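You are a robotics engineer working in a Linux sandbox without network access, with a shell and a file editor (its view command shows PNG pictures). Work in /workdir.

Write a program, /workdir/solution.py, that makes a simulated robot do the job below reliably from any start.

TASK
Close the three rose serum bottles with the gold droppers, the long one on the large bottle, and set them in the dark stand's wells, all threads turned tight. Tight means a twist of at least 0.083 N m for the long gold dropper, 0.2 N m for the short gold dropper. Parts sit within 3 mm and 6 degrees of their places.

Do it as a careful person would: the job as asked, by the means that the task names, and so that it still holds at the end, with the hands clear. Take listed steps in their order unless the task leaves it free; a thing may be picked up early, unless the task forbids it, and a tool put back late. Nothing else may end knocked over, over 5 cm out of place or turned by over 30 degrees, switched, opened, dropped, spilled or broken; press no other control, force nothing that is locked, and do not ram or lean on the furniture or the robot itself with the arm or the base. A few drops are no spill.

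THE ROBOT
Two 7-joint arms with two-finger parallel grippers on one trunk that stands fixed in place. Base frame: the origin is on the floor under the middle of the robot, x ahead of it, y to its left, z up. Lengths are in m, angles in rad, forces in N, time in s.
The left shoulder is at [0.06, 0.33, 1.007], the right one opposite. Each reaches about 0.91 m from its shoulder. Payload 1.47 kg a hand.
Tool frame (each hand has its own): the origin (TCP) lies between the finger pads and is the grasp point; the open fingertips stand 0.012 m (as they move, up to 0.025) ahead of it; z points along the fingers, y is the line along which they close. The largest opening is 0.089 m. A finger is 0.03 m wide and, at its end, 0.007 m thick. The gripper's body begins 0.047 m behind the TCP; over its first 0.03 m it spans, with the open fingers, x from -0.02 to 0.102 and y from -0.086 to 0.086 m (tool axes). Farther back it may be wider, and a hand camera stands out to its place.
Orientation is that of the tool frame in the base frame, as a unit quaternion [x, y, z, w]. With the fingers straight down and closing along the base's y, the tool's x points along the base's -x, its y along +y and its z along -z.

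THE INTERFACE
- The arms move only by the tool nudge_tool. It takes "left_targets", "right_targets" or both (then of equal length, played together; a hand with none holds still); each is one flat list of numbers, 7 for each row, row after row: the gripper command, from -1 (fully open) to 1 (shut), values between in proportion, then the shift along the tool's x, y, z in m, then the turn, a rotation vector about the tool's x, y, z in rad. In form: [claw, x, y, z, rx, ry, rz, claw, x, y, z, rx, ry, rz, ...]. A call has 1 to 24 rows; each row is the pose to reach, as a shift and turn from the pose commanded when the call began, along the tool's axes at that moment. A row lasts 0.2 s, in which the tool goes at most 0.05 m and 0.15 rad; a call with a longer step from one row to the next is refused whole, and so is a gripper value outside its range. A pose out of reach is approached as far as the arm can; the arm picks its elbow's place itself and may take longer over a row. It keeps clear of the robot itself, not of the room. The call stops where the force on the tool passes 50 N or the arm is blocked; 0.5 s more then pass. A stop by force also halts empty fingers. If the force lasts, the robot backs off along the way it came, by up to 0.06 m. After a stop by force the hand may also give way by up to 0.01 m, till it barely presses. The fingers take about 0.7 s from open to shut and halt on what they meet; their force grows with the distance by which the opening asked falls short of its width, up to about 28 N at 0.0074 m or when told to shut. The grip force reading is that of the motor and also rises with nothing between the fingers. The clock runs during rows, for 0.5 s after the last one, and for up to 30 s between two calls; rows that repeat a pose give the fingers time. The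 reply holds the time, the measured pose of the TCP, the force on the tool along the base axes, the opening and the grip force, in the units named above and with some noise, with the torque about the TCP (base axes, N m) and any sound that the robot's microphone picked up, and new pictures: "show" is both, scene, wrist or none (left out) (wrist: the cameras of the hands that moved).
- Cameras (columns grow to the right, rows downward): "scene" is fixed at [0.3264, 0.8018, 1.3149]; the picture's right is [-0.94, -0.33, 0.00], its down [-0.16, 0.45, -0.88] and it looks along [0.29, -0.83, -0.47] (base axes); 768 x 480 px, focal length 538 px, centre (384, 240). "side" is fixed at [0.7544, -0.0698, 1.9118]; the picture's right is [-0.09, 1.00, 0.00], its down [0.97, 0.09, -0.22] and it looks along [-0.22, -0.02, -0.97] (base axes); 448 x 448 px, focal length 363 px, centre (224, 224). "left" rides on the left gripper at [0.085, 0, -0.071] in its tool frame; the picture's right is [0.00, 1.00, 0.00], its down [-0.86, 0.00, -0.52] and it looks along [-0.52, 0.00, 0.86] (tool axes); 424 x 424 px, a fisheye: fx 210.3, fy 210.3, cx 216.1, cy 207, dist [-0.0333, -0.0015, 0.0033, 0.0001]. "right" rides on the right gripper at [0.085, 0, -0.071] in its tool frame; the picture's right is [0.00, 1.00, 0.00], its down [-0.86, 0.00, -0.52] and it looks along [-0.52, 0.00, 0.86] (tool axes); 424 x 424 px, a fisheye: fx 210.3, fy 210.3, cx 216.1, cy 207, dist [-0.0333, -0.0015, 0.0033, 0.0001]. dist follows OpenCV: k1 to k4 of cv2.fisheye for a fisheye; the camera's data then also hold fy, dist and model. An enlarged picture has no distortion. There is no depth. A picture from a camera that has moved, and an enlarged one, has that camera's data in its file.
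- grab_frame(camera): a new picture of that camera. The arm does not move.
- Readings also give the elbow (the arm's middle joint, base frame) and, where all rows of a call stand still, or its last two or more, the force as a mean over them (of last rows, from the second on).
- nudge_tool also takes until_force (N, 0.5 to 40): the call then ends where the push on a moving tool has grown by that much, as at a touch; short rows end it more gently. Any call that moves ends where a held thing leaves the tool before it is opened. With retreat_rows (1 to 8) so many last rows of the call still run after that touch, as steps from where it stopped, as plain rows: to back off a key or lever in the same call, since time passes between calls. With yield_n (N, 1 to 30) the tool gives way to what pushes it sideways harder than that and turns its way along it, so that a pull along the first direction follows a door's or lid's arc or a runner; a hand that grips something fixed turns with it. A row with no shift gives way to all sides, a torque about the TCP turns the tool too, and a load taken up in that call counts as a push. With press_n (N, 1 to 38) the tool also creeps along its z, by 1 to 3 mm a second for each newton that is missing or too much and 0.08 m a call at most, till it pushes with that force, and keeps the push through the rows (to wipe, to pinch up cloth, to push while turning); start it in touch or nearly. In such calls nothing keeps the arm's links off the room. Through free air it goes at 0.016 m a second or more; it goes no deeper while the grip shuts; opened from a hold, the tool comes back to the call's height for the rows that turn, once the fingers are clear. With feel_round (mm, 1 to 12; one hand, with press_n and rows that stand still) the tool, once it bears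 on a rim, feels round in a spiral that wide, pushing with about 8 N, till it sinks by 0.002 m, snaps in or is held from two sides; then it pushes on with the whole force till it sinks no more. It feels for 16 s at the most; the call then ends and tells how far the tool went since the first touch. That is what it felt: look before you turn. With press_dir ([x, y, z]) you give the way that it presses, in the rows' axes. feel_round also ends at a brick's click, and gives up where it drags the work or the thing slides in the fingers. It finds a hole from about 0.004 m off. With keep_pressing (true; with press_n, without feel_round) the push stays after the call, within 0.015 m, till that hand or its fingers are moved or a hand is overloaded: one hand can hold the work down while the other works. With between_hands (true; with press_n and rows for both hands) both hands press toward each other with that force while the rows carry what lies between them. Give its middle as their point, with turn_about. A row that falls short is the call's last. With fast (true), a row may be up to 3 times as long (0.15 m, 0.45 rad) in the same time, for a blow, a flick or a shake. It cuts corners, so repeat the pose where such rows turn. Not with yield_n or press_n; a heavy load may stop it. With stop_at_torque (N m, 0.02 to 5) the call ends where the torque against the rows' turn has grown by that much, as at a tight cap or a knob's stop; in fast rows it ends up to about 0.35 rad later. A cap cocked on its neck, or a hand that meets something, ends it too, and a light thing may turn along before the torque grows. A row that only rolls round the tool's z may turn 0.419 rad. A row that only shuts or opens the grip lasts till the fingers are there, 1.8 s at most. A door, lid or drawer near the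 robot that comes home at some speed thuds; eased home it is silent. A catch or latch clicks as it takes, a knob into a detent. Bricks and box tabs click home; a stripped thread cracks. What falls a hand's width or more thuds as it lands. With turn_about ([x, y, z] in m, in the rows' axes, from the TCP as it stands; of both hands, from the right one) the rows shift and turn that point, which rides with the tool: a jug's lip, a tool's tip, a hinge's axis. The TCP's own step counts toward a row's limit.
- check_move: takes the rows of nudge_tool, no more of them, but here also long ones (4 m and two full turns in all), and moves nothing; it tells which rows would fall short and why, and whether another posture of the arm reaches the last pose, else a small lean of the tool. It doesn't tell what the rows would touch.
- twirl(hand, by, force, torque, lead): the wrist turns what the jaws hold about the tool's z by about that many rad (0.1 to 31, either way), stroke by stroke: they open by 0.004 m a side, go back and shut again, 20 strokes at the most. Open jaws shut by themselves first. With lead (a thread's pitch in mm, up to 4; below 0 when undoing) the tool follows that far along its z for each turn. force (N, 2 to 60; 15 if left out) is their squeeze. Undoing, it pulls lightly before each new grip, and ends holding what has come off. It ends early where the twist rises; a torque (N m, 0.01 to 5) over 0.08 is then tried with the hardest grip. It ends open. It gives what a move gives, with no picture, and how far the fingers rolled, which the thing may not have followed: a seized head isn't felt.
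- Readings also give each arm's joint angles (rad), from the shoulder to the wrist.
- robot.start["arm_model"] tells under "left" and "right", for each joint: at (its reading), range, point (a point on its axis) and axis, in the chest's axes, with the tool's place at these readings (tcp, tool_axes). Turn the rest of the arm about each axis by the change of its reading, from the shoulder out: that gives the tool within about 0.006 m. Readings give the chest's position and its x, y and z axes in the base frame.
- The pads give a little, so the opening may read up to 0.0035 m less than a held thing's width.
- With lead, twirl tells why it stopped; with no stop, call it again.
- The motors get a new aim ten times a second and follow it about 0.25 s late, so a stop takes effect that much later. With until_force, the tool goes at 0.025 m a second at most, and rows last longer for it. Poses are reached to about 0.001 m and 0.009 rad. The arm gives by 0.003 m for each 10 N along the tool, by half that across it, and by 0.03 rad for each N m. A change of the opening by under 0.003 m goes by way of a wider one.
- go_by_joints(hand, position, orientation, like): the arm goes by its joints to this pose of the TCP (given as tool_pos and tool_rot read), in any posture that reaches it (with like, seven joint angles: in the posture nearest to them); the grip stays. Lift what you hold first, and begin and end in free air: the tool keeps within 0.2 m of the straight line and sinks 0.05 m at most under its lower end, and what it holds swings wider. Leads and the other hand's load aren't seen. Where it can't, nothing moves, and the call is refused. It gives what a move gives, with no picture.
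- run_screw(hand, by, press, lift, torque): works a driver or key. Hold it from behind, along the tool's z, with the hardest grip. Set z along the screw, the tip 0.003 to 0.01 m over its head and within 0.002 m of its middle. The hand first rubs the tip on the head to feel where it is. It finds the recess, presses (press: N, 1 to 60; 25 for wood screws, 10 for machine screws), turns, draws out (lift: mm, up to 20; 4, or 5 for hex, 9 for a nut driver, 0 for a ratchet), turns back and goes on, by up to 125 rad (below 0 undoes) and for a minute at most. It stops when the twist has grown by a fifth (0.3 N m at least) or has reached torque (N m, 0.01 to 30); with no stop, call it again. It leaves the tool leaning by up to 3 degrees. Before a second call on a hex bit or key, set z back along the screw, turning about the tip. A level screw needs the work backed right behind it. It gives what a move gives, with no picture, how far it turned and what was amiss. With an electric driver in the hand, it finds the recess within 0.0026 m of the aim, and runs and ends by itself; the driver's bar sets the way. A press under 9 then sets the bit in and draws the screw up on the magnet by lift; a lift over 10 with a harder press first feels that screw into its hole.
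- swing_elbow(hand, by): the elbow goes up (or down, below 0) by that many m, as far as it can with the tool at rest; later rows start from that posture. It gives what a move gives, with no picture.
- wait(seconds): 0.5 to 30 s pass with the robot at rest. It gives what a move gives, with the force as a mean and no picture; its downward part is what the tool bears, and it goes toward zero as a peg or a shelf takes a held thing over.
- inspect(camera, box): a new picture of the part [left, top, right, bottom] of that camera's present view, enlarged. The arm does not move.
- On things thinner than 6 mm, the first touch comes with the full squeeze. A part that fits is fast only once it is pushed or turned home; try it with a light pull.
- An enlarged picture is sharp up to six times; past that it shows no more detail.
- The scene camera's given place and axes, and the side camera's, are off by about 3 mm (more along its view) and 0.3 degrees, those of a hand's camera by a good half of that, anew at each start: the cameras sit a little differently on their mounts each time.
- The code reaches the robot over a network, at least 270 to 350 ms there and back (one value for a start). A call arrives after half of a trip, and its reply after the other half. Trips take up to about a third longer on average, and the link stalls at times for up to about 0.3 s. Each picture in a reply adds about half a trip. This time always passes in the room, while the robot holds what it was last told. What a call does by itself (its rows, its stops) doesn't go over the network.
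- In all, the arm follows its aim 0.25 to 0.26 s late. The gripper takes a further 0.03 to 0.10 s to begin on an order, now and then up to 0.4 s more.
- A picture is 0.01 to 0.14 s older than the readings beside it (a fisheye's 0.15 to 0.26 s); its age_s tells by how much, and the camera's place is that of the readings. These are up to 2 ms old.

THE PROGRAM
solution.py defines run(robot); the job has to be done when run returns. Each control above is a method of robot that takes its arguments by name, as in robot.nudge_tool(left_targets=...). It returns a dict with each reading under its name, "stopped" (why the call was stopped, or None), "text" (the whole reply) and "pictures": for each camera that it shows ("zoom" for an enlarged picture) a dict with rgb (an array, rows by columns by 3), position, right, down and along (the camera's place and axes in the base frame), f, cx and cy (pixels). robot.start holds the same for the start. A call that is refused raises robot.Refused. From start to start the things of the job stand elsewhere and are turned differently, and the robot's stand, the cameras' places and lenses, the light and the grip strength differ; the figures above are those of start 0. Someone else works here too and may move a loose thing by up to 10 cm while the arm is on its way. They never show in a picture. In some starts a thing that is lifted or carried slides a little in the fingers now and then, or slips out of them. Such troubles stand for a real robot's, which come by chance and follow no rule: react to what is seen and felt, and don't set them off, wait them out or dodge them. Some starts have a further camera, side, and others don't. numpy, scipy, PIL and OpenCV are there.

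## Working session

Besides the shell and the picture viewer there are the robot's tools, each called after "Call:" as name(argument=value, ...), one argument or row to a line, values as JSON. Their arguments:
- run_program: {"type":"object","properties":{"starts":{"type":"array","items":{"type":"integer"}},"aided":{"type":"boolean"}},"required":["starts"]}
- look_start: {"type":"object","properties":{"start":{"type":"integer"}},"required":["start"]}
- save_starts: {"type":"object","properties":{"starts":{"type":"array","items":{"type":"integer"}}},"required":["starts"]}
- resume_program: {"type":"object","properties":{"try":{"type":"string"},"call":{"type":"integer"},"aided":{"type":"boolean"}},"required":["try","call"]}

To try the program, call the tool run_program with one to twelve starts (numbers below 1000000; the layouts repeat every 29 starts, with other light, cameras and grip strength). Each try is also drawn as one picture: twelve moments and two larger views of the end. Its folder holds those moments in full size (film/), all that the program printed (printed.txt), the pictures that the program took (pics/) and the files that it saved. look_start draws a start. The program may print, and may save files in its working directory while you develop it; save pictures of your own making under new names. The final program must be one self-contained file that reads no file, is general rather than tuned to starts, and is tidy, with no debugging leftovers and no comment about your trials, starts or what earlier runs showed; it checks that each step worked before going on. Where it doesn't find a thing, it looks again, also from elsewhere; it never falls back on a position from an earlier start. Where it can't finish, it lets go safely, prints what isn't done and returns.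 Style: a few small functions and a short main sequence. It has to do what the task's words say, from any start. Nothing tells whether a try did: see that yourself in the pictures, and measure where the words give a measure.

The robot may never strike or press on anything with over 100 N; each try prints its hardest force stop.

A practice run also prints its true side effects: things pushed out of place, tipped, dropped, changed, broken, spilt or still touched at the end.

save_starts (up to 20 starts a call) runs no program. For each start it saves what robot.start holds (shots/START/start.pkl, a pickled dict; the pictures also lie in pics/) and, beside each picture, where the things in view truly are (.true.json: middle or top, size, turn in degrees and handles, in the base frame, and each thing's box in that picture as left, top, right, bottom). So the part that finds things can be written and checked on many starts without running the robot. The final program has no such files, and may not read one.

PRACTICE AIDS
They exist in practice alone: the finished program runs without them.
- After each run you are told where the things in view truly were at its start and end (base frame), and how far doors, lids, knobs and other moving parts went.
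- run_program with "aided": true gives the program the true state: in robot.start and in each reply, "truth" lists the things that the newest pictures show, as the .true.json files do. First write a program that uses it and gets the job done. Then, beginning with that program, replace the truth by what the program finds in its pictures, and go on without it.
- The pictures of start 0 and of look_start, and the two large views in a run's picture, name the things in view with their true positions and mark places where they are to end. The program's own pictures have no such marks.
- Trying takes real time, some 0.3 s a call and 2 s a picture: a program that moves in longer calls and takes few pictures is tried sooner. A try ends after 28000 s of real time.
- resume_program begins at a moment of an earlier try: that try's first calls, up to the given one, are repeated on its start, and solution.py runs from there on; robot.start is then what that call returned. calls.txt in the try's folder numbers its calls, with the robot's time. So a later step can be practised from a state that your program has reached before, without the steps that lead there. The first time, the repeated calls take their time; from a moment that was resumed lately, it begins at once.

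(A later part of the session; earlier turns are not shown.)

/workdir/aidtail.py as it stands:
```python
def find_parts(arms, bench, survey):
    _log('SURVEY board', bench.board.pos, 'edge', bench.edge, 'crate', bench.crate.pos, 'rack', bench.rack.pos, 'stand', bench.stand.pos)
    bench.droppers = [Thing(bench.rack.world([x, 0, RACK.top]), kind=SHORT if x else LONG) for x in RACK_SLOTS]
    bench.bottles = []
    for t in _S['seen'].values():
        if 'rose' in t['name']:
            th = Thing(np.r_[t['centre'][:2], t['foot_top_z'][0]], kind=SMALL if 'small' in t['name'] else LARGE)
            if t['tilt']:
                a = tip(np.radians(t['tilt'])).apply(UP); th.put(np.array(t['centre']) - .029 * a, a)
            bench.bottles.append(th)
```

```bash
cd /workdir && ls && wc -l src/*.py && cat build.sh && cat src/a_head.py
```

```text
__pycache__
aidtail.py
build.sh
devtail.py
dv.py
kin.py
lg.sh
lib0.py
lib1.py
m.py
mont.py
mont2.py
old
ovw.py
pics
rect.py
runs
shots
show_truth.py
simplan.py
solution.py
src
start0
sv.py
t.py
v
vis.py
  181 src/a_head.py
  262 src/b_vision.py
  209 src/c_arm.py
  141 src/d_bench.py
  264 src/e_job.py
 1057 total
#!/bin/bash
cd /workdir
case $1 in
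 aid) cat src/[a-z]_*.py devtail.py aidtail.py > solution.py;;
 dev) cat src/[a-z]_*.py devtail.py > solution.py;;
 final) cat src/[a-z]_*.py > solution.py;;
esac
python -c "import ast;ast.parse(open('solution.py').read())" && wc -l solution.py
"""Close the three serum bottles with their gold droppers and set them in the stand.

Each bottle is brought to the front edge of the work board.  There the left hand
holds it from the side while the right hand puts the dropper in and screws it
tight.  When all three are closed they go into the wells.  Everything is found
with the hand cameras, by fitting the outlines of the known parts to pictures.
"""
import warnings
from dataclasses import dataclass, field, replace

import cv2
import numpy as np
from scipy.ndimage import gaussian_filter, maximum_filter
from scipy.spatial.transform import Rotation as Rot

UP = np.array([0.0, 0.0, 1.0])
TABLE_TOP, BOARD_TOP = 0.755, 0.763
TRAVEL_Z = 0.955                      # an empty hand passes over everything at this height
RACK_SLOTS = (-0.048, 0.0, 0.048)
WELL_FLOOR = 0.007
THREAD_PITCH = 3.3                    # mm


class Trouble(Exception):
    """A step did not work out as it should."""


# ---------------------------------------------------------------- places and parts

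def spin(angle):
    return Rot.from_rotvec(angle * UP)


def tip(angle):
    return Rot.from_rotvec([0, angle, 0])


def flat_distance(a, b):
    return np.linalg.norm((np.asarray(a) - b)[..., :2], axis=-1)


@dataclass(eq=False)
class Pose:
    pos: np.ndarray
    rot: Rot = field(default_factory=Rot.identity)

    @property
    def axis(self):
        return self.rot.apply(UP)

    @property
    def tilt(self):
        return np.arccos(np.clip(self.axis[2], -1, 1))

    def at(self, height):
        return self.pos + height * self.axis

    def world(self, points):
        return np.asarray(points) @ self.rot.as_matrix().T + self.pos

    def local(self, points):
        return (points - self.pos) @ self.rot.as_matrix()

    def shifted(self, shift):
        return replace(self, pos=self.pos + shift)

    def at_level(self, z):
        return self.shifted((z - self.pos[2]) * UP)


def lathe(*profile, corners=40):
    """Corners of a convex turned part from (radius, height) pairs in mm."""
    a = np.linspace(0, 2 * np.pi, corners, endpoint=False)
    return np.vstack([np.c_[r * np.cos(a), r * np.sin(a), np.full(corners, h)] for r, h in profile]) / 1000


def block(xs, ys, zs):
    """Points on a grid, given in mm."""
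    return np.array([(x, y, z) for x in xs for y in ys for z in zs]) / 1000


def span(low, high, gap=9):
    return np.linspace(low, high, int(np.ceil((high - low) / gap)) + 1)


def rod(radius, low, high):
    return lathe(*[(radius, h) for h in span(low, high)], corners=12)


def box(length, width, height):
    return block(span(-length / 2, length / 2), span(-width / 2, width / 2), span(0, height, 15))


@dataclass(eq=False)
class Kind:
    """A kind of part.  Heights count from its foot or, for a dropper, from the lower rim of its collar."""
    name: str
    room: np.ndarray                  # points that fill the room it takes up
    parts: list = ()                  # convex pieces that make up its coloured outline
    teat: list = ()                   # the white piece on top of them
    radius: float = 0.0
    grip_from: float = 0.0            # from above, the fingertips go down to here
    grip_width: float = 0.0
    waist: float = 0.0                # where it is gripped from the side
    label_top: float = -1.0           # under this a label may hide the colour
    seat: float = 0.0                 # height of the collar on a bottle when it is screwed home
    twist: float = 0.0                # tightening torque, with a margin over what is asked

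    @property
    def bottom(self):
        return self.room[:, 2].min()

    @property
    def top(self):
        return self.room[:, 2].max()

    @property
    def bounds(self):
        return np.dstack([self.room.min(0), self.room.max(0)])

    @property
    def size(self):
        return np.ptp(self.room[:, :2], axis=0)


SMALL = Kind("small bottle", np.vstack([rod(12.5, 0, 36), rod(9, 42, 58)]),
             [lathe((11, 0), (12.4, 2), (12.4, 32), (11.3, 35.5), (8.5, 38.5)),
              lathe((9.6, 39.5), (9.6, 42.5)), lathe((8.3, 38), (8.6, 54), (7.9, 58))],
             radius=0.0125, grip_from=0.044, grip_width=0.017, waist=0.022, label_top=0.03, seat=0.0445)
LARGE = Kind("large bottle", np.vstack([rod(22, 0, 84), rod(11, 92, 112)]),
             [lathe((20, 0), (22, 2), (22, 72), (20.5, 80), (16, 88), (11, 92)),
              lathe((12, 92), (12, 96)), lathe((8.3, 92), (8.6, 108), (7.9, 112))],
             radius=0.022, grip_from=0.098, grip_width=0.017, waist=0.042, label_top=0.06, seat=0.099)
SHORT = Kind("short dropper", np.vstack([rod(3, -38, 0), rod(11, 0, 18), rod(5, 18, 38)]),
             [lathe((10.6, 0.5), (10.6, 14), (9.7, 17.7))], [lathe((5.2, 18), (5.2, 20), (4.7, 34), (2, 37.5))],
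             radius=0.011, grip_from=0.004, grip_width=0.0213, waist=0.009, twist=0.26)
LONG = Kind("long dropper", np.vstack([rod(3, -92, 0), rod(13, 0, 20), rod(5, 20, 40)]),
            [lathe((12.9, 1), (12.9, 5)), lathe((10.6, 0.5), (10.7, 17), (10.2, 19.8))],
            [lathe((5.2, 20), (5.2, 22), (4.7, 36), (2, 39.5))],
            radius=0.013, grip_from=0.0065, grip_width=0.0215, waist=0.010, twist=0.14)
STAND = Kind("stand", box(170, 72, 20), [block((-84.7, 84.7), (-35.9, 35.9), (14, 20))])
RACK = Kind("dropper rack", box(152, 72, 104))
CRATE = Kind("crate", np.vstack([box(185, 110, 22), box(150, 66, 64)]))
BOARD = Kind("work board", block((-290, 290), (-100, 100), (0,)))


def capped(bottle, dropper):
    """The kind that a bottle becomes with its dropper on."""
    seat = bottle.seat
    return replace(bottle, room=np.vstack([bottle.room, dropper.room + seat * UP]),
                   parts=bottle.parts[:2] + [part + seat * UP for part in dropper.parts],
                   teat=[part + seat * UP for part in dropper.teat],
                   grip_from=seat + dropper.grip_from, grip_width=dropper.grip_width)


CAPPED = {SMALL: capped(SMALL, SHORT), LARGE: capped(LARGE, LONG)}
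DROPPER_FOR = {SMALL: SHORT, LARGE: LONG}
WELLS = ((0.012, SMALL, 13.2), (0.057, SMALL, 13.2), (-0.045, LARGE, 23.0))


@dataclass(eq=False)
class Thing(Pose):
    kind: Kind = None
    tight: bool = False

    @property
    def bare(self):
        """Its kind without a dropper."""
        return next((bottle for bottle, kind in CAPPED.items() if kind is self.kind), self.kind)

    @property
    def lying(self):
        return self.tilt > 0.5

    def shape(self):
        return [self.world(part) for part in self.kind.parts]

    def put(self, pos, axis=UP):
        """Note a new place; a thing that is not upright gets its own -x side up."""
        self.pos = np.array(pos, float)
        self.rot = spin(np.arctan2(axis[1], axis[0])) * tip(np.arccos(np.clip(axis[2], -1, 1)))
```

```bash
cd /workdir && cat src/b_vision.py
```

```text
# ---------------------------------------------------------------- seeing

CAMERA_MOUNT = np.array([0.085, 0.0, -0.0705])
CAMERA_AXES = np.array([[0, 1, 0], [-0.856, 0, -0.517], [-0.517, 0, 0.856]])
GOOD_FIT = 0.25


def yellow(r, g, b):
    return (g - b) / g - 0.5 * (r - g) / r


def red(r, g, b):
    return (r - g) / r


def dark(r, g, b):
    return -(r + g + b) / np.percentile(r + g + b, 90)


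def project(lens, axes, eye, points):
    d = (np.asarray(points) - eye) @ axes.T
    if lens.get("model") == "fisheye":
        r = np.maximum(np.hypot(d[..., 0], d[..., 1]), 1e-9)
        angle = np.arctan2(r, d[..., 2])
        scale = np.polyval([*lens["dist"][::-1], 1], angle ** 2) * angle / r
    else:
        scale = 1 / d[..., 2]
    return d[..., :2] * (lens["f"] * scale)[..., None] + [lens["cx"] - 0.5, lens["cy"] - 0.5]


class View:
    """A hand camera's picture, with the camera's place in the frame of the tool readings."""

    def __init__(self, picture, tcp, mount):
        self.lens, self.tcp = picture, tcp
        self.axes = np.array([picture["right"], picture["down"], picture["along"]])
        self.tool = Rot.from_matrix(self.axes.T @ CAMERA_AXES)
        self.eye = tcp + self.tool.apply(mount)
        self.rgb = picture["rgb"].astype(np.float32) + 4
        self.maps = {}
        self.sharpness, self.gap = (1.3, 2.5) if picture.get("model") == "fisheye" else (2.0, 5)

    def project(self, points):
        return project(self.lens, self.axes, self.eye, points)

    def shows(self, points):
        """Whether points lie inside the picture and clear of the open hand."""
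        rays = (points - self.eye) @ self.tool.as_matrix()
        past_tool, aside = -rays[..., 0] / rays[..., 2], np.abs(rays[..., 1]) / rays[..., 2]
        inside = np.linalg.norm(self.project(points) - self.rgb.shape[0] / 2, axis=-1) < 200
        return inside & (rays[..., 2] > 0) & (past_tool < np.where(aside < 0.4, 1.8, 0.8))

    def sample(self, colour, pixels, blur=0.5):
        """A measure of colour at the pixels; nan outside the picture."""
        if (colour, blur) not in self.maps:
            channels = cv2.split(cv2.GaussianBlur(self.rgb, (0, 0), blur))
            self.maps[colour, blur] = colour(*channels).astype(np.float32)
        grid = pixels.reshape(-1, pixels.shape[-2], 2).astype(np.float32)
        values = cv2.remap(self.maps[colour, blur], grid, None, cv2.INTER_LINEAR, borderValue=np.nan)
        return values.reshape(pixels.shape[:-1])

    def hull(self, corners):
        """The corners of a convex part that make its outline, their pixels, and each edge's length and normal."""
        corners = corners[cv2.convexHull(self.project(corners).astype(np.float32), returnPoints=False)[:, 0]]
        pixels = self.project(corners)
        edges = np.roll(pixels, -1, 0) - pixels
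        lengths = np.linalg.norm(edges, axis=1) + 1e-9
        return corners, pixels, lengths, edges[:, ::-1] * [1, -1] / lengths[:, None]

    def covers(self, parts, pixels):
        covered = np.zeros(len(pixels), bool)
        for _, corners, _, normals in map(self.hull, parts):
            covered |= (pixels @ normals.T < (normals * corners).sum(1)).all(1)
        return covered

    def outline(self, parts, gap):
        """Points in space along the outline of some convex parts, and its normals in the picture."""
        points, normals = [], []
        for corners, _, lengths, outward in map(self.hull, parts):
            ends = np.r_[0, np.cumsum(lengths)]
            marks = np.arange(gap / 2, ends[-1], gap)
            i = np.searchsorted(ends, marks) - 1
            share = ((marks - ends[i]) / lengths[i])[:, None]
            points.append(corners[i] * (1 - share) + np.roll(corners, -1, 0)[i] * share)
            normals.append(outward[i])
        points, normals = np.vstack(points), np.vstack(normals)
        free = ~self.covers(parts, self.project(points) + normals)
        return points[free], normals[free]

    def contrast(self, colour, points, normals, probe):
        """How clearly the colour drops across an outline, from -1 to 1."""
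        pixels, blur = self.project(points), max(round(probe) / 2, 0.5)
        drop = self.sample(colour, pixels - probe * normals, blur) - self.sample(colour, pixels + probe * normals, blur)
        drop = np.nan_to_num(drop)
        return np.mean(drop / (np.abs(drop) + 0.15), -1)


def climb(score, spread, rounds=12, count=200):
    """The step that scores best, by the cross-entropy method.  score(steps, coarseness) rates many."""
    random = np.random.RandomState(0)
    best, cov = np.zeros(len(spread)), np.diag(np.square(spread))
    for i in range(rounds):
        steps = np.clip(np.vstack([best, random.multivariate_normal(best, cov, count)]), -3 * spread, 3 * spread)
        elite = steps[np.argsort(-score(steps, (1 - i / (rounds - 1)) ** 2))[:count // 10]]
        best = elite[0] if i < 4 else elite[:5].mean(0)
        cov = 0.3 * cov + np.cov(elite.T)
    return best


def edges_of(thing, view, others=()):
    """(colour, points, normals) for each set of edges by which a thing shows in a view."""
    shape, teat = thing.shape(), [thing.world(part) for part in thing.kind.teat]
    points, normals = view.outline(shape, view.gap)
    if thing.kind is STAND:
        wells = [thing.world(lathe((radius, 18)) + [x, 0, 0]) for x, _, radius in WELLS]
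        sets = [(red, points, normals), (dark, *view.outline(wells, view.gap))]
    else:
        keep = (thing.local(points)[:, 2] > thing.kind.label_top) | thing.lying
        keep &= ~view.covers(teat, view.project(points))
        points, normals = points[keep], normals[keep]
        if teat:
            rim, outward = view.outline(teat, view.gap)
            on_collar = view.covers(shape, view.project(rim) + view.gap * outward)
            points, normals = np.vstack([points, rim[on_collar]]), np.vstack([normals, -outward[on_collar]])
        sets = [(yellow, points, normals)]
    hiding = [part for other in others if flat_distance(other.pos, thing.pos) < 0.2 for part in other.shape()]
    for i, (colour, points, normals) in enumerate(sets):
        pixels = view.project(points)
        seen = ~view.covers(hiding, pixels) & ((pixels > 0) & (pixels < len(view.rgb))).all(1)
        if seen.sum() > 8:
            sets[i] = colour, points[seen], normals[seen]
    return sets


def fit(thing, views, spread, others=(), frame=Rot.identity()):
    """Shift and turn a thing till its outline suits the views; returns it and a score for each view.

    spread tells how far to search: three shifts and three turns, along the axes of frame."""
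    spread = np.array(spread, float)
    for wide in (1.0, 0.2):
        edges = [edges_of(thing, view, others) for view in views]
        pivot = thing.at(thing.kind.waist)

        def scores(steps, coarseness):
            turns = Rot.from_rotvec(frame.apply(steps[:, 3:])).as_matrix().transpose(0, 2, 1)
            pivots = (pivot + frame.apply(steps[:, :3]))[:, None]
            slack = 3 * spread[:3].max() * wide * coarseness
            return np.array([np.mean([view.contrast(colour, (points - pivot) @ turns + pivots, normals,
                                                    view.sharpness + slack * view.lens["f"])
                                      for colour, points, normals in sets], 0)
                             for view, sets in zip(views, edges)])

        step = climb(lambda *args: scores(*args).mean(0), spread * wide)
        turn = Rot.from_rotvec(frame.apply(step[3:]))
        thing = replace(thing, pos=pivot + frame.apply(step[:3]) + turn.apply(thing.pos - pivot), rot=turn * thing.rot)
    return thing, scores(step[None], 0)[:, 0]


def mount_error(views, opening):
    """How far a camera sits from its nominal place, from views of its open fingers, each in turn."""
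    def plate(half_width, end, inner, outer):
        arc = np.linspace(0, np.pi / 2, 7)
        rim = [(half_width - 3 + 3 * np.cos(a), end - 3 + 3 * np.sin(a)) for a in arc] + [(half_width, -28)]
        return np.vstack([block((-x, x), (inner, outer), (z,)) for x, z in rim]) + [0, opening / 2, 0]

    edges = []
    for view, side in zip(views, (-1, 1) * len(views)):
        finger = [plate(15.5, 12, 2, 7) * [1, side, 1], plate(14.5, 11, 0, 2) * [1, side, 1]]
        points, normals = view.outline([view.tool.apply(part) + view.tcp for part in finger], gap=3)
        at_end = view.tool.inv().apply(points - view.tcp)[:, 2] > 0.002
        edges.append((view, points[at_end], normals[at_end]))

    def score(steps, coarseness):
        return np.mean([view.contrast(dark, points - view.tool.apply(steps)[:, None], normals, 2 + 10 * coarseness)
                        for view, points, normals in edges], 0)

    return climb(score, np.full(3, 0.002), rounds=18)


class Survey:
    """Level maps of the table, pieced together from wide views."""
    CELL = 0.002
    X, Y = np.meshgrid(np.arange(0.33, 0.95, CELL), np.arange(-0.56, 0.64, CELL), indexing="ij")
    GRID = np.dstack([X, Y, np.zeros_like(X)])

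    def __init__(self, views, board=None):
        self.views = views
        tones = self.layers(yellow, BOARD_TOP)
        self.board = board or self.rectangle(BOARD, np.nanmedian(tones, 0), BOARD_TOP, range(80, 101))
        on_board = (np.abs(self.board.local(self.GRID)[..., :2]) < BOARD.size / 2).all(-1)
        self.casts = np.nanmedian(tones[:, on_board], 1)[:, None, None]

    def layers(self, colour, z):
        """Each view's colour at the height z; nan where the view does not show it."""
        points = self.GRID + z * UP
        return np.array([np.where(view.shows(points), view.sample(colour, view.project(points)), np.nan)
                         for view in self.views])

    def rectangle(self, kind, values, z, degrees, band=0.012):
        """The rectangular thing across whose border the values drop most."""
        values = np.nan_to_num(values, nan=np.nanmedian(values)).astype(np.float32)
        cells = int((np.hypot(*kind.size) / 2 + band) / self.CELL)
        grid = np.mgrid[-cells:cells + 1, -cells:cells + 1, :1][..., 0].transpose(1, 2, 0) * self.CELL
        found = []
        for rot in map(spin, np.radians(degrees)):
            outside = (np.abs(grid @ rot.as_matrix())[..., :2] - kind.size / 2).max(-1)
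            inner, outer = (outside <= 0) & (outside > -band), (outside > 0) & (outside < band)
            match = cv2.filter2D(values, -1, (inner / inner.sum() - outer / outer.sum()).astype(np.float32))
            i = np.unravel_index(match.argmax(), match.shape)
            found.append((match[i], Thing(self.GRID[i] + z * UP, rot, kind)))
        return max(found, key=lambda f: f[0])[1]

    def table_edge(self):
        """x of the table's front edge."""
        beside = np.abs(self.Y[0] - self.board.pos[1]) < BOARD.size[0] / 2
        tones = [np.nanmedian(self.layers(colour, TABLE_TOP)[:, :, beside], (0, 2)) for colour in (dark, yellow)]
        drop = -np.gradient(gaussian_filter(np.nan_to_num(tones[0] + 2 * tones[1]), 1.5))
        gap = self.board.pos[0] - BOARD.size[1] / 2 - self.X[:, 0]
        return self.X[np.argmax(np.where((gap > 0.008) & (gap < 0.1), drop, -np.inf)), 0]

    def crate(self):
        """The light wooden crate of spare bottles behind the board."""
        z = TABLE_TOP + 0.022
        wood = np.nanmedian(self.layers(yellow, z) - self.casts + self.layers(red, z), 0)
        wood[self.X < self.board.pos[0] + BOARD.size[1] / 2] = np.nan
        return self.rectangle(CRATE, np.clip(wood, -0.1, 0.2), TABLE_TOP, [90])

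    def stand(self):
        z = BOARD_TOP + STAND.top
        wood = np.nanmedian(self.layers(red, z) - np.maximum(self.layers(yellow, z) - self.casts, 0) * 2, 0)
        guess = self.rectangle(STAND, wood, BOARD_TOP, range(0, 180, 3))
        views = [view for view in self.views if view.shows(guess.pos)] or self.views
        ways = [fit(replace(guess, rot=guess.rot * spin(a)), views, [0.003] * 3 + [0, 0, 0.02]) for a in (0, np.pi)]
        return max(ways, key=lambda way: way[1].sum())[0]

    def rack(self):
        black = np.nanmedian(self.layers(dark, BOARD_TOP + 0.006) - 3 * self.layers(red, BOARD_TOP + 0.006), 0)
        black[flat_distance(self.GRID, self.board.pos) > 0.42] = np.nan
        black[self.X < self.board.pos[0] - BOARD.size[1] / 2 - 0.03] = np.nan
        return self.rectangle(RACK, black, BOARD_TOP, range(0, 180, 3))

    def amber_spots(self, heights, zone):
        """Places in the zone where the views agree on something amber at these heights, clearest first."""
        levels = []
        for z in heights:
            layers = np.sort(self.layers(yellow, z) - self.casts, 0)
            count = np.isfinite(layers).sum(0)
            levels.append(np.where(count >= 5, layers[1], np.where(count >= 2, layers[0], 0)))
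        amber = gaussian_filter(np.mean(np.clip(levels, 0, 0.3), 0), 1.5)
        peaks = (amber == maximum_filter(amber, 11)) & (amber > 0.03) & zone
        return self.GRID[peaks][np.argsort(-amber[peaks])]

    def rated(self, guesses, spread, others):
        """The guesses fitted to the views that show them, the best first, without hopeless ones."""
        found = []
        for guess in guesses:
            views = [view for view in self.views if view.shows(guess.at(guess.kind.waist))]
            if len(views) > 1:
                thing, scores = fit(guess, views, spread, others, guess.rot)
                found.append((np.mean(scores), thing))
        return [thing for score, thing in sorted(found, key=lambda pair: -pair[0]) if score > 0.15]
```

```bash
cd /workdir && cat src/c_arm.py
```

```text
# ---------------------------------------------------------------- the arms

FINGERS_DOWN = Rot.from_quat([0, 1, 0, 0])
OPEN = 0.089
HOME_JOINTS = [-0.55, -0.3, 0.0, 2.05, 0.0, 1.35, 0.0]
SIDE_JOINTS = [0.8, 0.1, 0.2, 2.5, -2.4, 1.2, -0.2]


def pointing(yaw, lean=(0, 0)):
    """Tool orientation: fingers down, leant by a level rotation vector, then turned by yaw."""
    return spin(yaw) * Rot.from_rotvec([*lean, 0]) * FINGERS_DOWN


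def yaw_and_lean(rot):
    *_, z, w = (rot * FINGERS_DOWN.inv()).as_quat()
    yaw = 2 * np.arctan2(z, w)
    return yaw, (spin(-yaw) * rot * FINGERS_DOWN.inv()).as_rotvec()[:2]


def fingertips(opening):
    """How far the fingertips stand ahead of the TCP."""
    return np.sqrt(0.055 ** 2 - (opening / 2 - 0.009) ** 2) - 0.03


def hand_boxes(opening):
    """The room that a hand takes up, as boxes in the tool frame."""
    gap, end = 500 * opening, 1000 * fingertips(opening)
    finger = np.array([[(-15, 15), (gap, gap + 7.5), (end - 10, end)], [(-16, 16), (gap, gap + 14), (-45, end - 10)]])
    other_finger = finger.copy()
    other_finger[:, 1] = -finger[:, 1, ::-1]
    links = min(gap + 51, 87)
    return np.vstack([finger, other_finger, [
        [(-18, 18), (-links, links), (-90, -42)],
        [(-28, 28), (-52, 52), (-150, -47)],
        [(-57, 0), (-19, 19), (-130, -84)],
        [(72, 111), (-14, 14), (-103, -66)],
        [(28, 85), (-8, 8), (-150, -85)],
        [(-45, 45), (-45, 45), (-290, -150)]]]) / 1000


@dataclass
class Grip:
    """How a thing sits between the fingers."""
    origin: np.ndarray                # of the thing, in the tool frame
    pitch: float                      # of the hand against the thing's axis, toward the camera
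    width: float

    @classmethod
    def on(cls, kind, pitch, depth=0.007):
        across = abs(pitch) > 0.6
        height, width = (kind.waist, 2 * kind.radius) if across else (kind.grip_from + depth, kind.grip_width)
        axis = (tip(pitch) * FINGERS_DOWN).inv().apply(UP)
        return cls((fingertips(width) - depth) * UP - height * axis, pitch, width)

    @property
    def opening(self):
        return self.width + 0.014

    def tool(self, place, turn):
        rot = place.rot * spin(turn) * tip(self.pitch) * FINGERS_DOWN
        return Pose(place.pos - rot.apply(self.origin), rot)

    def thing(self, tool):
        return Pose(tool.world(self.origin), tool.rot * (tip(self.pitch) * FINGERS_DOWN).inv())

    def as_found(self, tool, thing):
        """The grip that the fingers make of a thing that stands so in the hand."""
        axis = tool.rot.inv().apply(thing.axis)
        middle = (self.origin @ tool.rot.inv().apply(self.thing(tool).axis))
        centre = tool.local(thing.at(-middle)) * [1, 0, 1]
        pitch = np.arctan2(axis[0], -axis[2])
        return Grip(centre + middle * (tip(pitch) * FINGERS_DOWN).inv().apply(UP), pitch, self.width)


class Arm:
    def __init__(self, robot, side, readings):
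        self.robot, self.side, self.readings = robot, side, readings
        self.sign = 1 if side == "left" else -1
        self.shoulder = np.array([0.06, 0.33 * self.sign, 1.007])
        self.home = self.above(np.array([0.36, 0.52 * self.sign, 1.08]), np.pi)
        self.lens = robot.start["pictures"][side]
        self.mount = CAMERA_MOUNT
        self.opening = OPEN

    def call(self, control, **arguments):
        reply = getattr(self.robot, control)(**arguments)
        self.readings.update(reply)
        return reply

    def read(self, name):
        return self.readings[f"{self.side}_{name}"]

    @property
    def pose(self):
        return Pose(np.array(self.read("tool_pos")), Rot.from_quat(self.read("tool_rot")))

    @property
    def sideways(self):
        """Whether the arm is in its posture for holding from the side, with the camera below."""
        return self.pose.rot.apply([1, 0, 0])[2] < -0.7

    def bearing(self, pos):
        return np.arctan2(*(pos - self.shoulder)[1::-1])

    def roll(self, pose):
        """The hand's yaw against the arm; the last joint cannot pass 0 or a full turn."""
        return (yaw_and_lean(pose.rot)[0] - self.bearing(pose.pos)) % (2 * np.pi)

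    def above(self, pos, roll):
        return Pose(pos, pointing(self.bearing(pos) + roll))

    def reaches(self, pose):
        wrist = pose.at(-0.247) - self.shoulder
        stretch = np.hypot(wrist @ pose.axis, np.linalg.norm(np.cross(wrist, pose.axis)) - 0.076)
        outward, aside, _ = spin(-self.bearing(pose.pos)).apply(pose.axis)
        return 0.24 < stretch < 0.635 and abs(self.roll(pose) - np.pi) < 2.6 and outward > -0.5 and abs(aside) < 0.55

    def path(self, start, end, step):
        """Poses along a straight line, easing off toward its end."""
        ends = [np.r_[pose.pos, self.roll(pose), yaw_and_lean(pose.rot)[1]] for pose in (start, end)]
        change, distance = ends[1] - ends[0], np.linalg.norm(end.pos - start.pos)
        nearest = min(flat_distance(pos, self.shoulder) for pos in np.linspace(start.pos, end.pos, 5))
        swing = abs(change[3]) + flat_distance(end.pos, start.pos) / nearest + np.linalg.norm(change[4:])
        count = int(np.ceil(1.2 * max(distance / step, swing / 0.145, 1e-3)))
        shares = np.arange(1, count + 1) / count
        rows = ends[0] + np.outer(shares + 0.2 * np.sin(np.pi * shares) / np.pi, change)
        return [Pose(row[:3], pointing(self.bearing(row[:3]) + row[3], row[4:])) for row in rows]

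    def play(self, poses, **options):
        """Run through the poses; returns why the arm stopped early, if it did."""
        base, claw = self.pose, float(np.clip(1 - 2 * self.opening / OPEN, -1, 1))
        for first in range(0, len(poses), 24):
            rows = [[claw, *base.local(pose.pos), *(base.rot.inv() * pose.rot).as_rotvec()] for pose in poses[first:first + 24]]
            stopped = self.call("nudge_tool", **{f"{self.side}_targets": np.ravel(rows).tolist()}, **options)["stopped"]
            if stopped:
                return stopped
            base = poses[first:first + 24][-1]

    def move(self, pose, step=0.04, **options):
        """Go through free air."""
        stopped = self.play(self.path(self.pose, pose, step) + [pose], **options)
        if stopped or np.linalg.norm(self.pose.pos - pose.pos) > 0.006:
            raise Trouble(f"the {self.side} hand did not get through: {stopped or 'out of reach'}")

    def creep(self, pose, step=0.005):
        """Go slowly near things, giving up at a touch."""
        self.move(pose, step, until_force=5)

    def feel(self, pose):
        """Go very slowly till a touch; returns whether there was one."""
        return bool(self.play(self.path(self.pose, pose, 0.0012), until_force=3))

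    def feel_round(self):
        """Press down lightly and search for the way in."""
        down = self.pose.rot.inv().apply(-UP).tolist()
        self.play([self.pose] * 3, press_n=5, feel_round=3, press_dir=down)

    def settle(self, pose, point=(0, 0, 0)):
        """Correct the hand's place till a point of the tool frame is where it is at the given pose."""
        for _ in range(3):
            now = self.pose
            error = pose.world(point) - now.world(point)
            if np.linalg.norm(error) < 0.0006:
                break
            self.play([now.shifted(error)] * 2)

    def open_to(self, opening):
        self.opening = min(opening, OPEN)
        self.play([self.pose])

    def holds(self, grip):
        return abs(self.read("gripper_width") - grip.width + 0.001) < 0.0035 and self.opening == 0

    def rise(self, z=TRAVEL_Z):
        if self.pose.pos[2] < z - 0.002:
            self.move(self.pose.at_level(z), 0.025)

    def change_posture(self, pose, joints):
        self.call("go_by_joints", hand=self.side, position=pose.pos.tolist(), orientation=pose.rot.as_quat().tolist(),
                  like=joints)

    def go_home(self):
        if np.linalg.norm(self.pose.pos - self.home.pos) < 0.01:
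            return
        self.rise()
        self.move(SIDE_GATE if self.sideways else self.home)
        if np.abs(np.subtract(self.read("joint angles"), HOME_JOINTS)).max() > 0.4:
            self.change_posture(self.home, HOME_JOINTS)

    def wide_view(self):
        return View(self.call("grab_frame", camera=self.side)["pictures"][self.side], self.pose.pos, self.mount)

    def close_view(self, points, margin=20):
        """An enlarged picture of some points in space."""
        pose = self.pose
        pixels = project(self.lens, CAMERA_AXES @ pose.rot.as_matrix().T, pose.world(self.mount), points)
        size = self.lens["rgb"].shape[0]
        half = np.clip(np.ptp(pixels, axis=0).max() / 2 + margin, 36, size / 2)
        centre = np.clip((pixels.min(0) + pixels.max(0)) / 2, half, size - half)
        picture = self.call("inspect", camera=self.side, box=[int(v) for v in (*(centre - half), *(centre + half))])
        return View(picture["pictures"]["zoom"], self.pose.pos, self.mount)

    def finger_views(self):
        return [self.close_view(self.pose.world([[0, y, 0]]), margin=40) for y in (-0.048, 0.048)]


SIDE_GATE = Pose(np.array([0.45, 0.0, 1.04]), pointing(-0.15, (0, -1.4)))
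```

```bash
cd /workdir && cat src/d_bench.py src/e_job.py
```

```text
# ---------------------------------------------------------------- planning

CLEAR = 0.012                         # more room than this is no better
TIGHT = 0.004                         # less room than this will not do
TURNS = np.radians(np.arange(0, 360, 15))


class Bench:
    """What is known of the table and of the things on it."""

    def __init__(self, survey):
        self.board, self.edge, self.crate = survey.board, survey.table_edge(), survey.crate()
        self.stand = self.rack = None
        self.bottles, self.droppers = [], []
        back, middle = 1000 * self.crate.pos[:2]
        row = block(span(back - 20, back + 40, 30), span(-560, 640, 15), span(760, 910, 25))
        self.fixed = np.vstack([block([1000 * self.edge], span(-400, 400), span(660, 755)),
                                self.crate.world(CRATE.room), row[np.abs(1000 * row[:, 1] - middle) > 170]])

    def floor(self, points):
        """Height of the surface under some points."""
        on_board = (np.abs(self.board.local(points)[..., :2]) < BOARD.size / 2).all(-1)
        return np.where(on_board, BOARD_TOP, np.where(points[..., 0] > self.edge, TABLE_TOP, 0))

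    def obstacles(self, *without):
        things = [thing for thing in [self.stand, self.rack, *self.bottles, *self.droppers] if thing not in without]
        return np.vstack([self.fixed] + [thing.world(thing.kind.room) for thing in things])

    def room(self, pose, boxes, obstacles):
        """How far some boxes in the frame of pose stay from the obstacles.  Room over the table counts threefold."""
        near = np.abs(obstacles - pose.at(-0.07)).max(1) < 0.19
        local = pose.local(obstacles[near])[:, None]
        apart = np.maximum(boxes[..., 0] - local, local - boxes[..., 1]).max(-1).min(initial=CLEAR)
        corners = pose.world(boxes[:, range(3), list(np.ndindex(2, 2, 2))].reshape(-1, 3))
        return min(apart, 3 * (corners[:, 2] - self.floor(corners)).min())

    def well(self, index):
        return Pose(self.stand.world([WELLS[index][0], 0, WELL_FLOOR]))

    def in_well(self, bottle, index):
        return bottle.bare is WELLS[index][1] and np.linalg.norm(bottle.pos - self.well(index).pos) < 0.004

    def empty_wells(self):
        return [i for i in range(len(WELLS)) if not any(self.in_well(bottle, i) for bottle in self.bottles)]

    def edge_spots(self, bottle):
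        """Places along the front edge of the board."""
        inward = self.board.rot.inv().apply([1, 0, 0])[1]
        y = np.sign(inward) * (bottle.kind.radius + 0.008 - BOARD.size[1] / 2)
        return [Pose(self.board.world([x, y, 0])) for x in np.arange(-0.27, 0.271, 0.01)]


@dataclass
class Plan:
    """How a thing is taken to a goal."""
    arm: Arm
    grip: Grip
    pick: Pose
    turn: float                       # of the hand about the thing, at the goal


def best_turn(bench, arm, grip, place, turns, obstacles):
    """(room, turn) for the best way to have the hand at a thing that stands at this place."""
    options = [(-1.0, -1.0, 0.0)]
    for turn in turns:
        tool = grip.tool(place, turn)
        if arm.reaches(tool) and arm.reaches(tool.at_level(max(TRAVEL_Z, tool.pos[2]))):
            room = bench.room(tool, hand_boxes(grip.opening), obstacles)
            options.append((room - 0.001 * abs(arm.roll(tool) - np.pi), room, turn))
    return max(options)[1:]


def carry_level(bench, arm, grip, thing, start, end):
    """The lowest height at which the hand and its load get from start to end, or None."""
    obstacles = bench.obstacles(thing)
    for z in np.arange(max(start.pos[2], end.pos[2]) + 0.012, 1.06, 0.005):
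        way = [start.at_level(z)] + arm.path(start.at_level(z), end.at_level(z), 0.02)
        if all(bench.room(grip.thing(tool), thing.kind.bounds, obstacles) > 0.008 and arm.reaches(tool) and
               bench.room(tool, hand_boxes(grip.width), obstacles) > 0.008 for tool in way):
            return z


def plan_transfer(bench, arms, thing, goal, into=None):
    """The plan with the most room for taking a thing to its goal, or None."""
    around = bench.obstacles(thing, bench.rack) if thing in bench.droppers and not thing.lying else bench.obstacles(thing)
    pitches, turns = (np.radians(range(55, 86, 5)), [np.pi]) if thing.lying else (np.radians([0, 5, 10, 15, 20]), TURNS)
    options = []
    for arm in arms:
        for pitch in pitches:
            grip = Grip.on(thing.kind, pitch)
            here, first = best_turn(bench, arm, grip, thing, turns, around)
            if here > TIGHT:
                there, last = best_turn(bench, arm, grip, goal, TURNS, bench.obstacles(thing, into))
                plan = Plan(arm, grip, grip.tool(thing, first), last)
                if there > TIGHT:
                    options.append((min(here, there) - 0.01 * (np.pi - plan.pick.tilt), plan))
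    for _, plan in sorted(options, key=lambda option: -option[0]):
        if carry_level(bench, plan.arm, plan.grip, thing, plan.pick, plan.grip.tool(goal, plan.turn)):
            return plan


def plan_hold(bench, arms, bottle, place):
    """(room, grip, tool pose) for the left hand's hold on a bottle at this place, with the right one screwing."""
    left, right = arms
    kind, obstacles = bottle.bare, bench.obstacles(bottle)
    cap = Grip.on(CAPPED[kind], 0)
    highest = cap.tool(place, 0).pos - DROPPER_FOR[kind].bottom * UP + 0.03 * UP
    standing = bench.room(place.shifted(CLEAR * UP), kind.bounds, obstacles)
    if standing < CLEAR or place.pos[1] < -0.2 or not right.reaches(right.above(highest, np.pi)):
        return -1.0, None, None
    sweep = min(bench.room(cap.tool(place, turn), hand_boxes(cap.opening), obstacles) for turn in TURNS[::2])
    grip = Grip.on(kind, -1.4 if kind is SMALL else -1.25, depth=0.017)
    options = [(-1.0, 0.0, None)]
    for yaw in (0, -0.15, 0.15, -0.3, 0.3):
        tool = grip.tool(place, yaw)
        if 0.35 < left.roll(tool) < 1.1 and flat_distance(tool.pos, left.shoulder) > 0.43:
            way = [tool.shifted(-back * spin(yaw).apply([1, 0, 0])) for back in (0, 0.03, 0.06)]
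            options.append((min(bench.room(pose, hand_boxes(grip.opening + 0.008), obstacles) for pose in way), -abs(yaw), tool))
    room, _, tool = max(options, key=lambda option: option[:2])
    return min(room, sweep), grip, tool


def work_places(bench, arms, bottle):
    """Places where the bottle can be held and closed, the roomiest first."""
    here = [] if bottle.lying else [Pose(bottle.pos)]
    rated = [(plan_hold(bench, arms, bottle, place)[0], place) for place in here + bench.edge_spots(bottle)]
    rated = [(room - 0.01 * flat_distance(place.pos, bottle.pos) - 0.005 * abs(place.pos[1]), place) for room, place in rated if room > 2 * TIGHT]
    return [place for _, place in sorted(rated, key=lambda pair: -pair[0])]


def parking_places(bench, arms, bottle):
    """Free places in the middle of the board that both hands reach, the nearest first."""
    obstacles = bench.obstacles(bottle)
    places = [Pose(bench.board.world(point)) for point in block(span(-260, 260, 20), span(-75, 75, 15), (0,))]
    grip = Grip.on(bottle.kind, 0)
    places = [place for place in places
              if place.pos[0] > bench.board.pos[0] - 0.01 and flat_distance(obstacles, place.pos).min() > 0.035 and
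              all(arm.reaches(arm.above(grip.tool(place, 0).pos, np.pi)) for arm in arms)]
    return sorted(places, key=lambda place: flat_distance(place.pos, bottle.pos))


# ---------------------------------------------------------------- finding things

SURVEY_STOPS = [(0.60, 0.40, 0.0), (0.60, 0.24, 0.0), (0.60, 0.08, 0.4), (0.55, 0.08, -2.5), (0.55, 0.32, -2.5)]


def take_turn(arms, arm):
    """Send the other arm out of the way, unless it is holding a bottle."""
    for other in arms:
        if other is not arm and not other.sideways:
            other.go_home()
    return arm


def nearest_arm(arms, thing):
    return take_turn(arms, min(arms, key=lambda arm: flat_distance(arm.shoulder, thing.pos)))


def calibrate(arm):
    """Find where the hand's camera really sits."""
    views = []
    for roll in (0.5 * np.pi, 1.5 * np.pi):
        arm.move(arm.above(np.array([0.55, 0.34 * arm.sign, 0.98]), roll))
        views += arm.finger_views()
    arm.mount = arm.mount + mount_error(views, arm.read("gripper_width"))


def wide_views(arms):
    views = []
    for arm in arms:
        take_turn(arms, arm).opening = OPEN
        arm.rise()
        for x, y, roll in SURVEY_STOPS:
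            arm.move(arm.above(np.array([x, y * arm.sign, 1.05]), np.pi + roll * arm.sign))
            views.append(arm.wide_view())
    return views


def close_views(arm, thing, roll=None):
    """Two enlarged pictures of a thing from different sides, the last with the hand at the given roll."""
    if roll is None:
        roll = np.pi + np.sign(np.pi - arm.roll(arm.pose) + 1e-6) * np.pi / 4
    points = thing.world(np.vstack(thing.kind.parts))
    views = []
    arm.rise()
    for roll in (roll + np.sign(np.pi - roll + 1e-6) * np.pi / 2, roll):
        pos = np.r_[points.mean(0)[:2], TRAVEL_Z]
        while flat_distance(pos, arm.shoulder) > 0.675:
            pos -= 0.005 * spin(arm.bearing(pos)).apply([1, 0, 0])
        arm.move(arm.above(pos, roll))
        views.append(arm.close_view(points))
    return views


def refit(thing, views):
    """Correct a thing's place from close views, or raise Trouble if it is not there."""
    turns = [0.05] * 3 if thing.lying else [0, 0, 0.02 * (thing.kind is STAND)]
    found, scores = fit(thing, views, [0.004, 0.004, 0.003] + turns)
    if scores.min() < GOOD_FIT:
        raise Trouble(f"the {thing.kind.name} is not where it was")
    if thing.kind is STAND:
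        thing.pos, thing.rot = found.pos, found.rot
    else:
        thing.put(found.pos, found.axis)


def measure(arm, thing, roll=None):
    refit(thing, close_views(arm, thing, roll))


def look_round(arms, bench):
    survey = Survey(wide_views(arms), bench and bench.board)
    bench = bench or Bench(survey)
    bench.stand, bench.rack = survey.stand(), survey.rack()
    find_parts(arms, bench, survey)
    return bench


# ---------------------------------------------------------------- handling

def reach_for(arm, grip, tool):
    """Come down with open fingers round a thing."""
    arm.opening = grip.opening
    arm.move(tool.at_level(max(TRAVEL_Z, tool.pos[2] + 0.04)))
    arm.creep(tool)
    arm.settle(tool)


def seize(arm, grip, thing):
    arm.open_to(0)
    if not arm.holds(grip):
        raise Trouble(f"the {arm.side} hand missed the {thing.kind.name}")


def check_grip(arm, grip, thing):
    """The grip as a picture shows it; the load may have slid."""
    if not arm.holds(grip):
        raise Trouble(f"the {thing.kind.name} slipped out of the fingers")
    tool = arm.pose
    held = grip.thing(tool)
    held = replace(thing, pos=held.pos, rot=held.rot)
    view = arm.close_view(held.world(thing.kind.room))
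    fit(held, [view], [0.002, 0, 0.003, 0, 0.04, 0], tool.rot)
    return grip


def lower(arm, grip, thing, goal, turn, rim):
    """Lower the load, past a rim this far above its goal, till it rests there."""
    tool = grip.tool(goal, turn)
    for height in sorted({thing.kind.bottom, 0.0}):
        over = tool.shifted((rim + 0.004 - height) * UP)
        arm.creep(over)
        arm.settle(over, over.local(grip.thing(over).at(height)))
    touched = arm.feel(arm.pose.shifted(-(rim + 0.011) * UP))
    if rim and arm.pose.pos[2] > tool.pos[2] + 0.004:
        arm.feel_round()
    if not touched or arm.pose.pos[2] > tool.pos[2] + 0.004:
        raise Trouble(f"the {thing.kind.name} did not go home")


def transfer(bench, arms, choice, thing, goal, rim=0.0, into=None):
    """Take a thing to its goal with one of the arms of the choice."""
    plan = plan_transfer(bench, choice, thing, goal, into)
    if plan:
        arm = take_turn(arms, plan.arm)
        measure(arm, thing, arm.roll(plan.pick))
        plan = plan_transfer(bench, [arm], thing, goal, into)
    if not plan:
        raise Trouble(f"there is no room to move the {thing.kind.name}")
    reach_for(arm, plan.grip, plan.pick)
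    seize(arm, plan.grip, thing)
    grip = plan.grip.as_found(arm.pose, thing)
    end = grip.tool(goal, plan.turn)
    level = carry_level(bench, arm, plan.grip, thing, plan.pick, plan.grip.tool(goal, plan.turn))
    arm.creep(arm.pose.at_level(level))
    arm.move(end.at_level(level), 0.025)
    grip = check_grip(arm, grip, thing)
    lower(arm, grip, thing, goal, plan.turn, rim)
    thing.put(grip.thing(arm.pose).pos)
    arm.open_to(grip.opening)
    arm.rise()
    return arm


def hold(bench, arms, bottle):
    """Take the bottle from the side with the left hand."""
    room, grip, tool = plan_hold(bench, arms, bottle, bottle)
    if room < TIGHT:
        raise Trouble(f"there is no room to hold the {bottle.kind.name}")
    left = arms[0]
    for arm in arms:
        arm.go_home()
    left.change_posture(SIDE_GATE, SIDE_JOINTS)
    left.opening = grip.opening + 0.008
    before = tool.shifted(-0.06 * tool.axis * [1, 1, 0])
    left.move(before.at_level(TRAVEL_Z))
    left.creep(before)
    left.creep(tool)
    left.settle(tool)
    seize(left, grip, bottle)


def let_go(arms):
    """Open both hands and draw them back."""
    for arm in arms[::-1]:
        if arm.opening == 0:
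            arm.open_to(arm.read("gripper_width") + 0.02)
        if arm.sideways and arm.pose.pos[2] < 0.9:
            arm.move(arm.pose.shifted(-0.06 * arm.pose.axis * [1, 1, 0]), 0.015)
        arm.go_home()


def screw_tight(arm, bottle):
    """Turn the dropper that sits on a held bottle till it is tight."""
    dropper = Thing(bottle.at(bottle.kind.seat + 0.004), kind=DROPPER_FOR[bottle.bare])
    measure(arm, dropper, np.pi)
    grip = Grip.on(dropper.kind, 0)
    reach_for(arm, grip, grip.tool(Pose(np.r_[bottle.pos[:2], dropper.pos[2]]), arm.bearing(bottle.pos) + np.pi))
    for _ in range(4):
        reply = arm.call("twirl", hand=arm.side, by=2 * np.pi, force=20, lead=THREAD_PITCH, torque=dropper.kind.twist)
        if "rose to the torque" in reply["text"]:
            break
    else:
        raise Trouble(f"the {dropper.kind.name} does not get tight")
    dropper.pos = bottle.at(bottle.kind.seat)
    measure(arm, dropper)
    if dropper.pos[2] - bottle.pos[2] > bottle.kind.seat + 0.004:
        raise Trouble(f"the {dropper.kind.name} is stuck above its seat")
    bottle.tight = True


# ---------------------------------------------------------------- the job

def bring_to_edge(bench, arms):
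    """Get a bottle that is still to be closed to a place where it can be held, and return it."""
    waiting = sorted((bottle for bottle in bench.bottles if not bottle.tight), key=lambda bottle: bottle.kind.radius)
    for _ in range(3):
        for bottle in waiting:
            for place in work_places(bench, arms, bottle)[:6]:
                if flat_distance(place.pos, bottle.pos) < 1e-6:
                    return bottle
                if plan_transfer(bench, arms, bottle, place):
                    measure(transfer(bench, arms, arms, bottle, place), bottle)
                    return bottle
        clear_the_edge(bench, arms)
    raise Trouble("there is no room to hold a bottle")


def clear_the_edge(bench, arms):
    """Move one bottle away from the front of the board."""
    in_front = [bottle for bottle in bench.bottles if bottle.pos[0] < bench.board.pos[0] - 0.02]
    for bottle in sorted(in_front, key=lambda bottle: abs(bottle.pos[1] - 0.05)):
        for place in parking_places(bench, arms, bottle)[:12]:
            if plan_transfer(bench, arms, bottle, place):
                return measure(transfer(bench, arms, arms, bottle, place), bottle)


def close_next(bench, arms):
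    right = arms[1]
    bottle = bring_to_edge(bench, arms)
    hold(bench, arms, bottle)
    measure(right, bottle)
    if bottle.kind in CAPPED:
        dropper = next(dropper for dropper in bench.droppers if dropper.kind is DROPPER_FOR[bottle.kind])
        transfer(bench, arms, [right], dropper, Pose(bottle.at(bottle.kind.top - 0.008)), 0.008, bottle)
        bench.droppers.remove(dropper)
        bottle.kind = CAPPED[bottle.kind]
    screw_tight(right, bottle)
    let_go(arms)


def fill_next_well(bench, arms):
    measure(nearest_arm(arms, bench.stand), bench.stand)
    loose = [bottle for bottle in bench.bottles if not any(bench.in_well(bottle, i) for i in range(len(WELLS)))]
    for index in bench.empty_wells():
        for bottle in loose:
            if bottle.bare is WELLS[index][1] and plan_transfer(bench, arms, bottle, bench.well(index)):
                measure(transfer(bench, arms, arms, bottle, bench.well(index), STAND.top - WELL_FLOOR), bottle)
                return
    raise Trouble("no bottle can be brought to its well")


def run(robot):
    warnings.simplefilter("ignore", RuntimeWarning)
    readings = dict(robot.start)
    arms = [Arm(robot, side, readings) for side in ("left", "right")]
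    for arm in arms:
        arm.change_posture(arm.home, HOME_JOINTS)
    for arm in arms:
        calibrate(take_turn(arms, arm))
    bench = None
    for _ in range(1):
        try:
            bench = look_round(arms, bench)
            while not all(bottle.tight for bottle in bench.bottles):
                close_next(bench, arms)
            for _ in range(3):
                fill_next_well(bench, arms)
            return
        except (Trouble, robot.Refused) as trouble:
            print("Trouble:", trouble)
        finally:
            let_go(arms)
```

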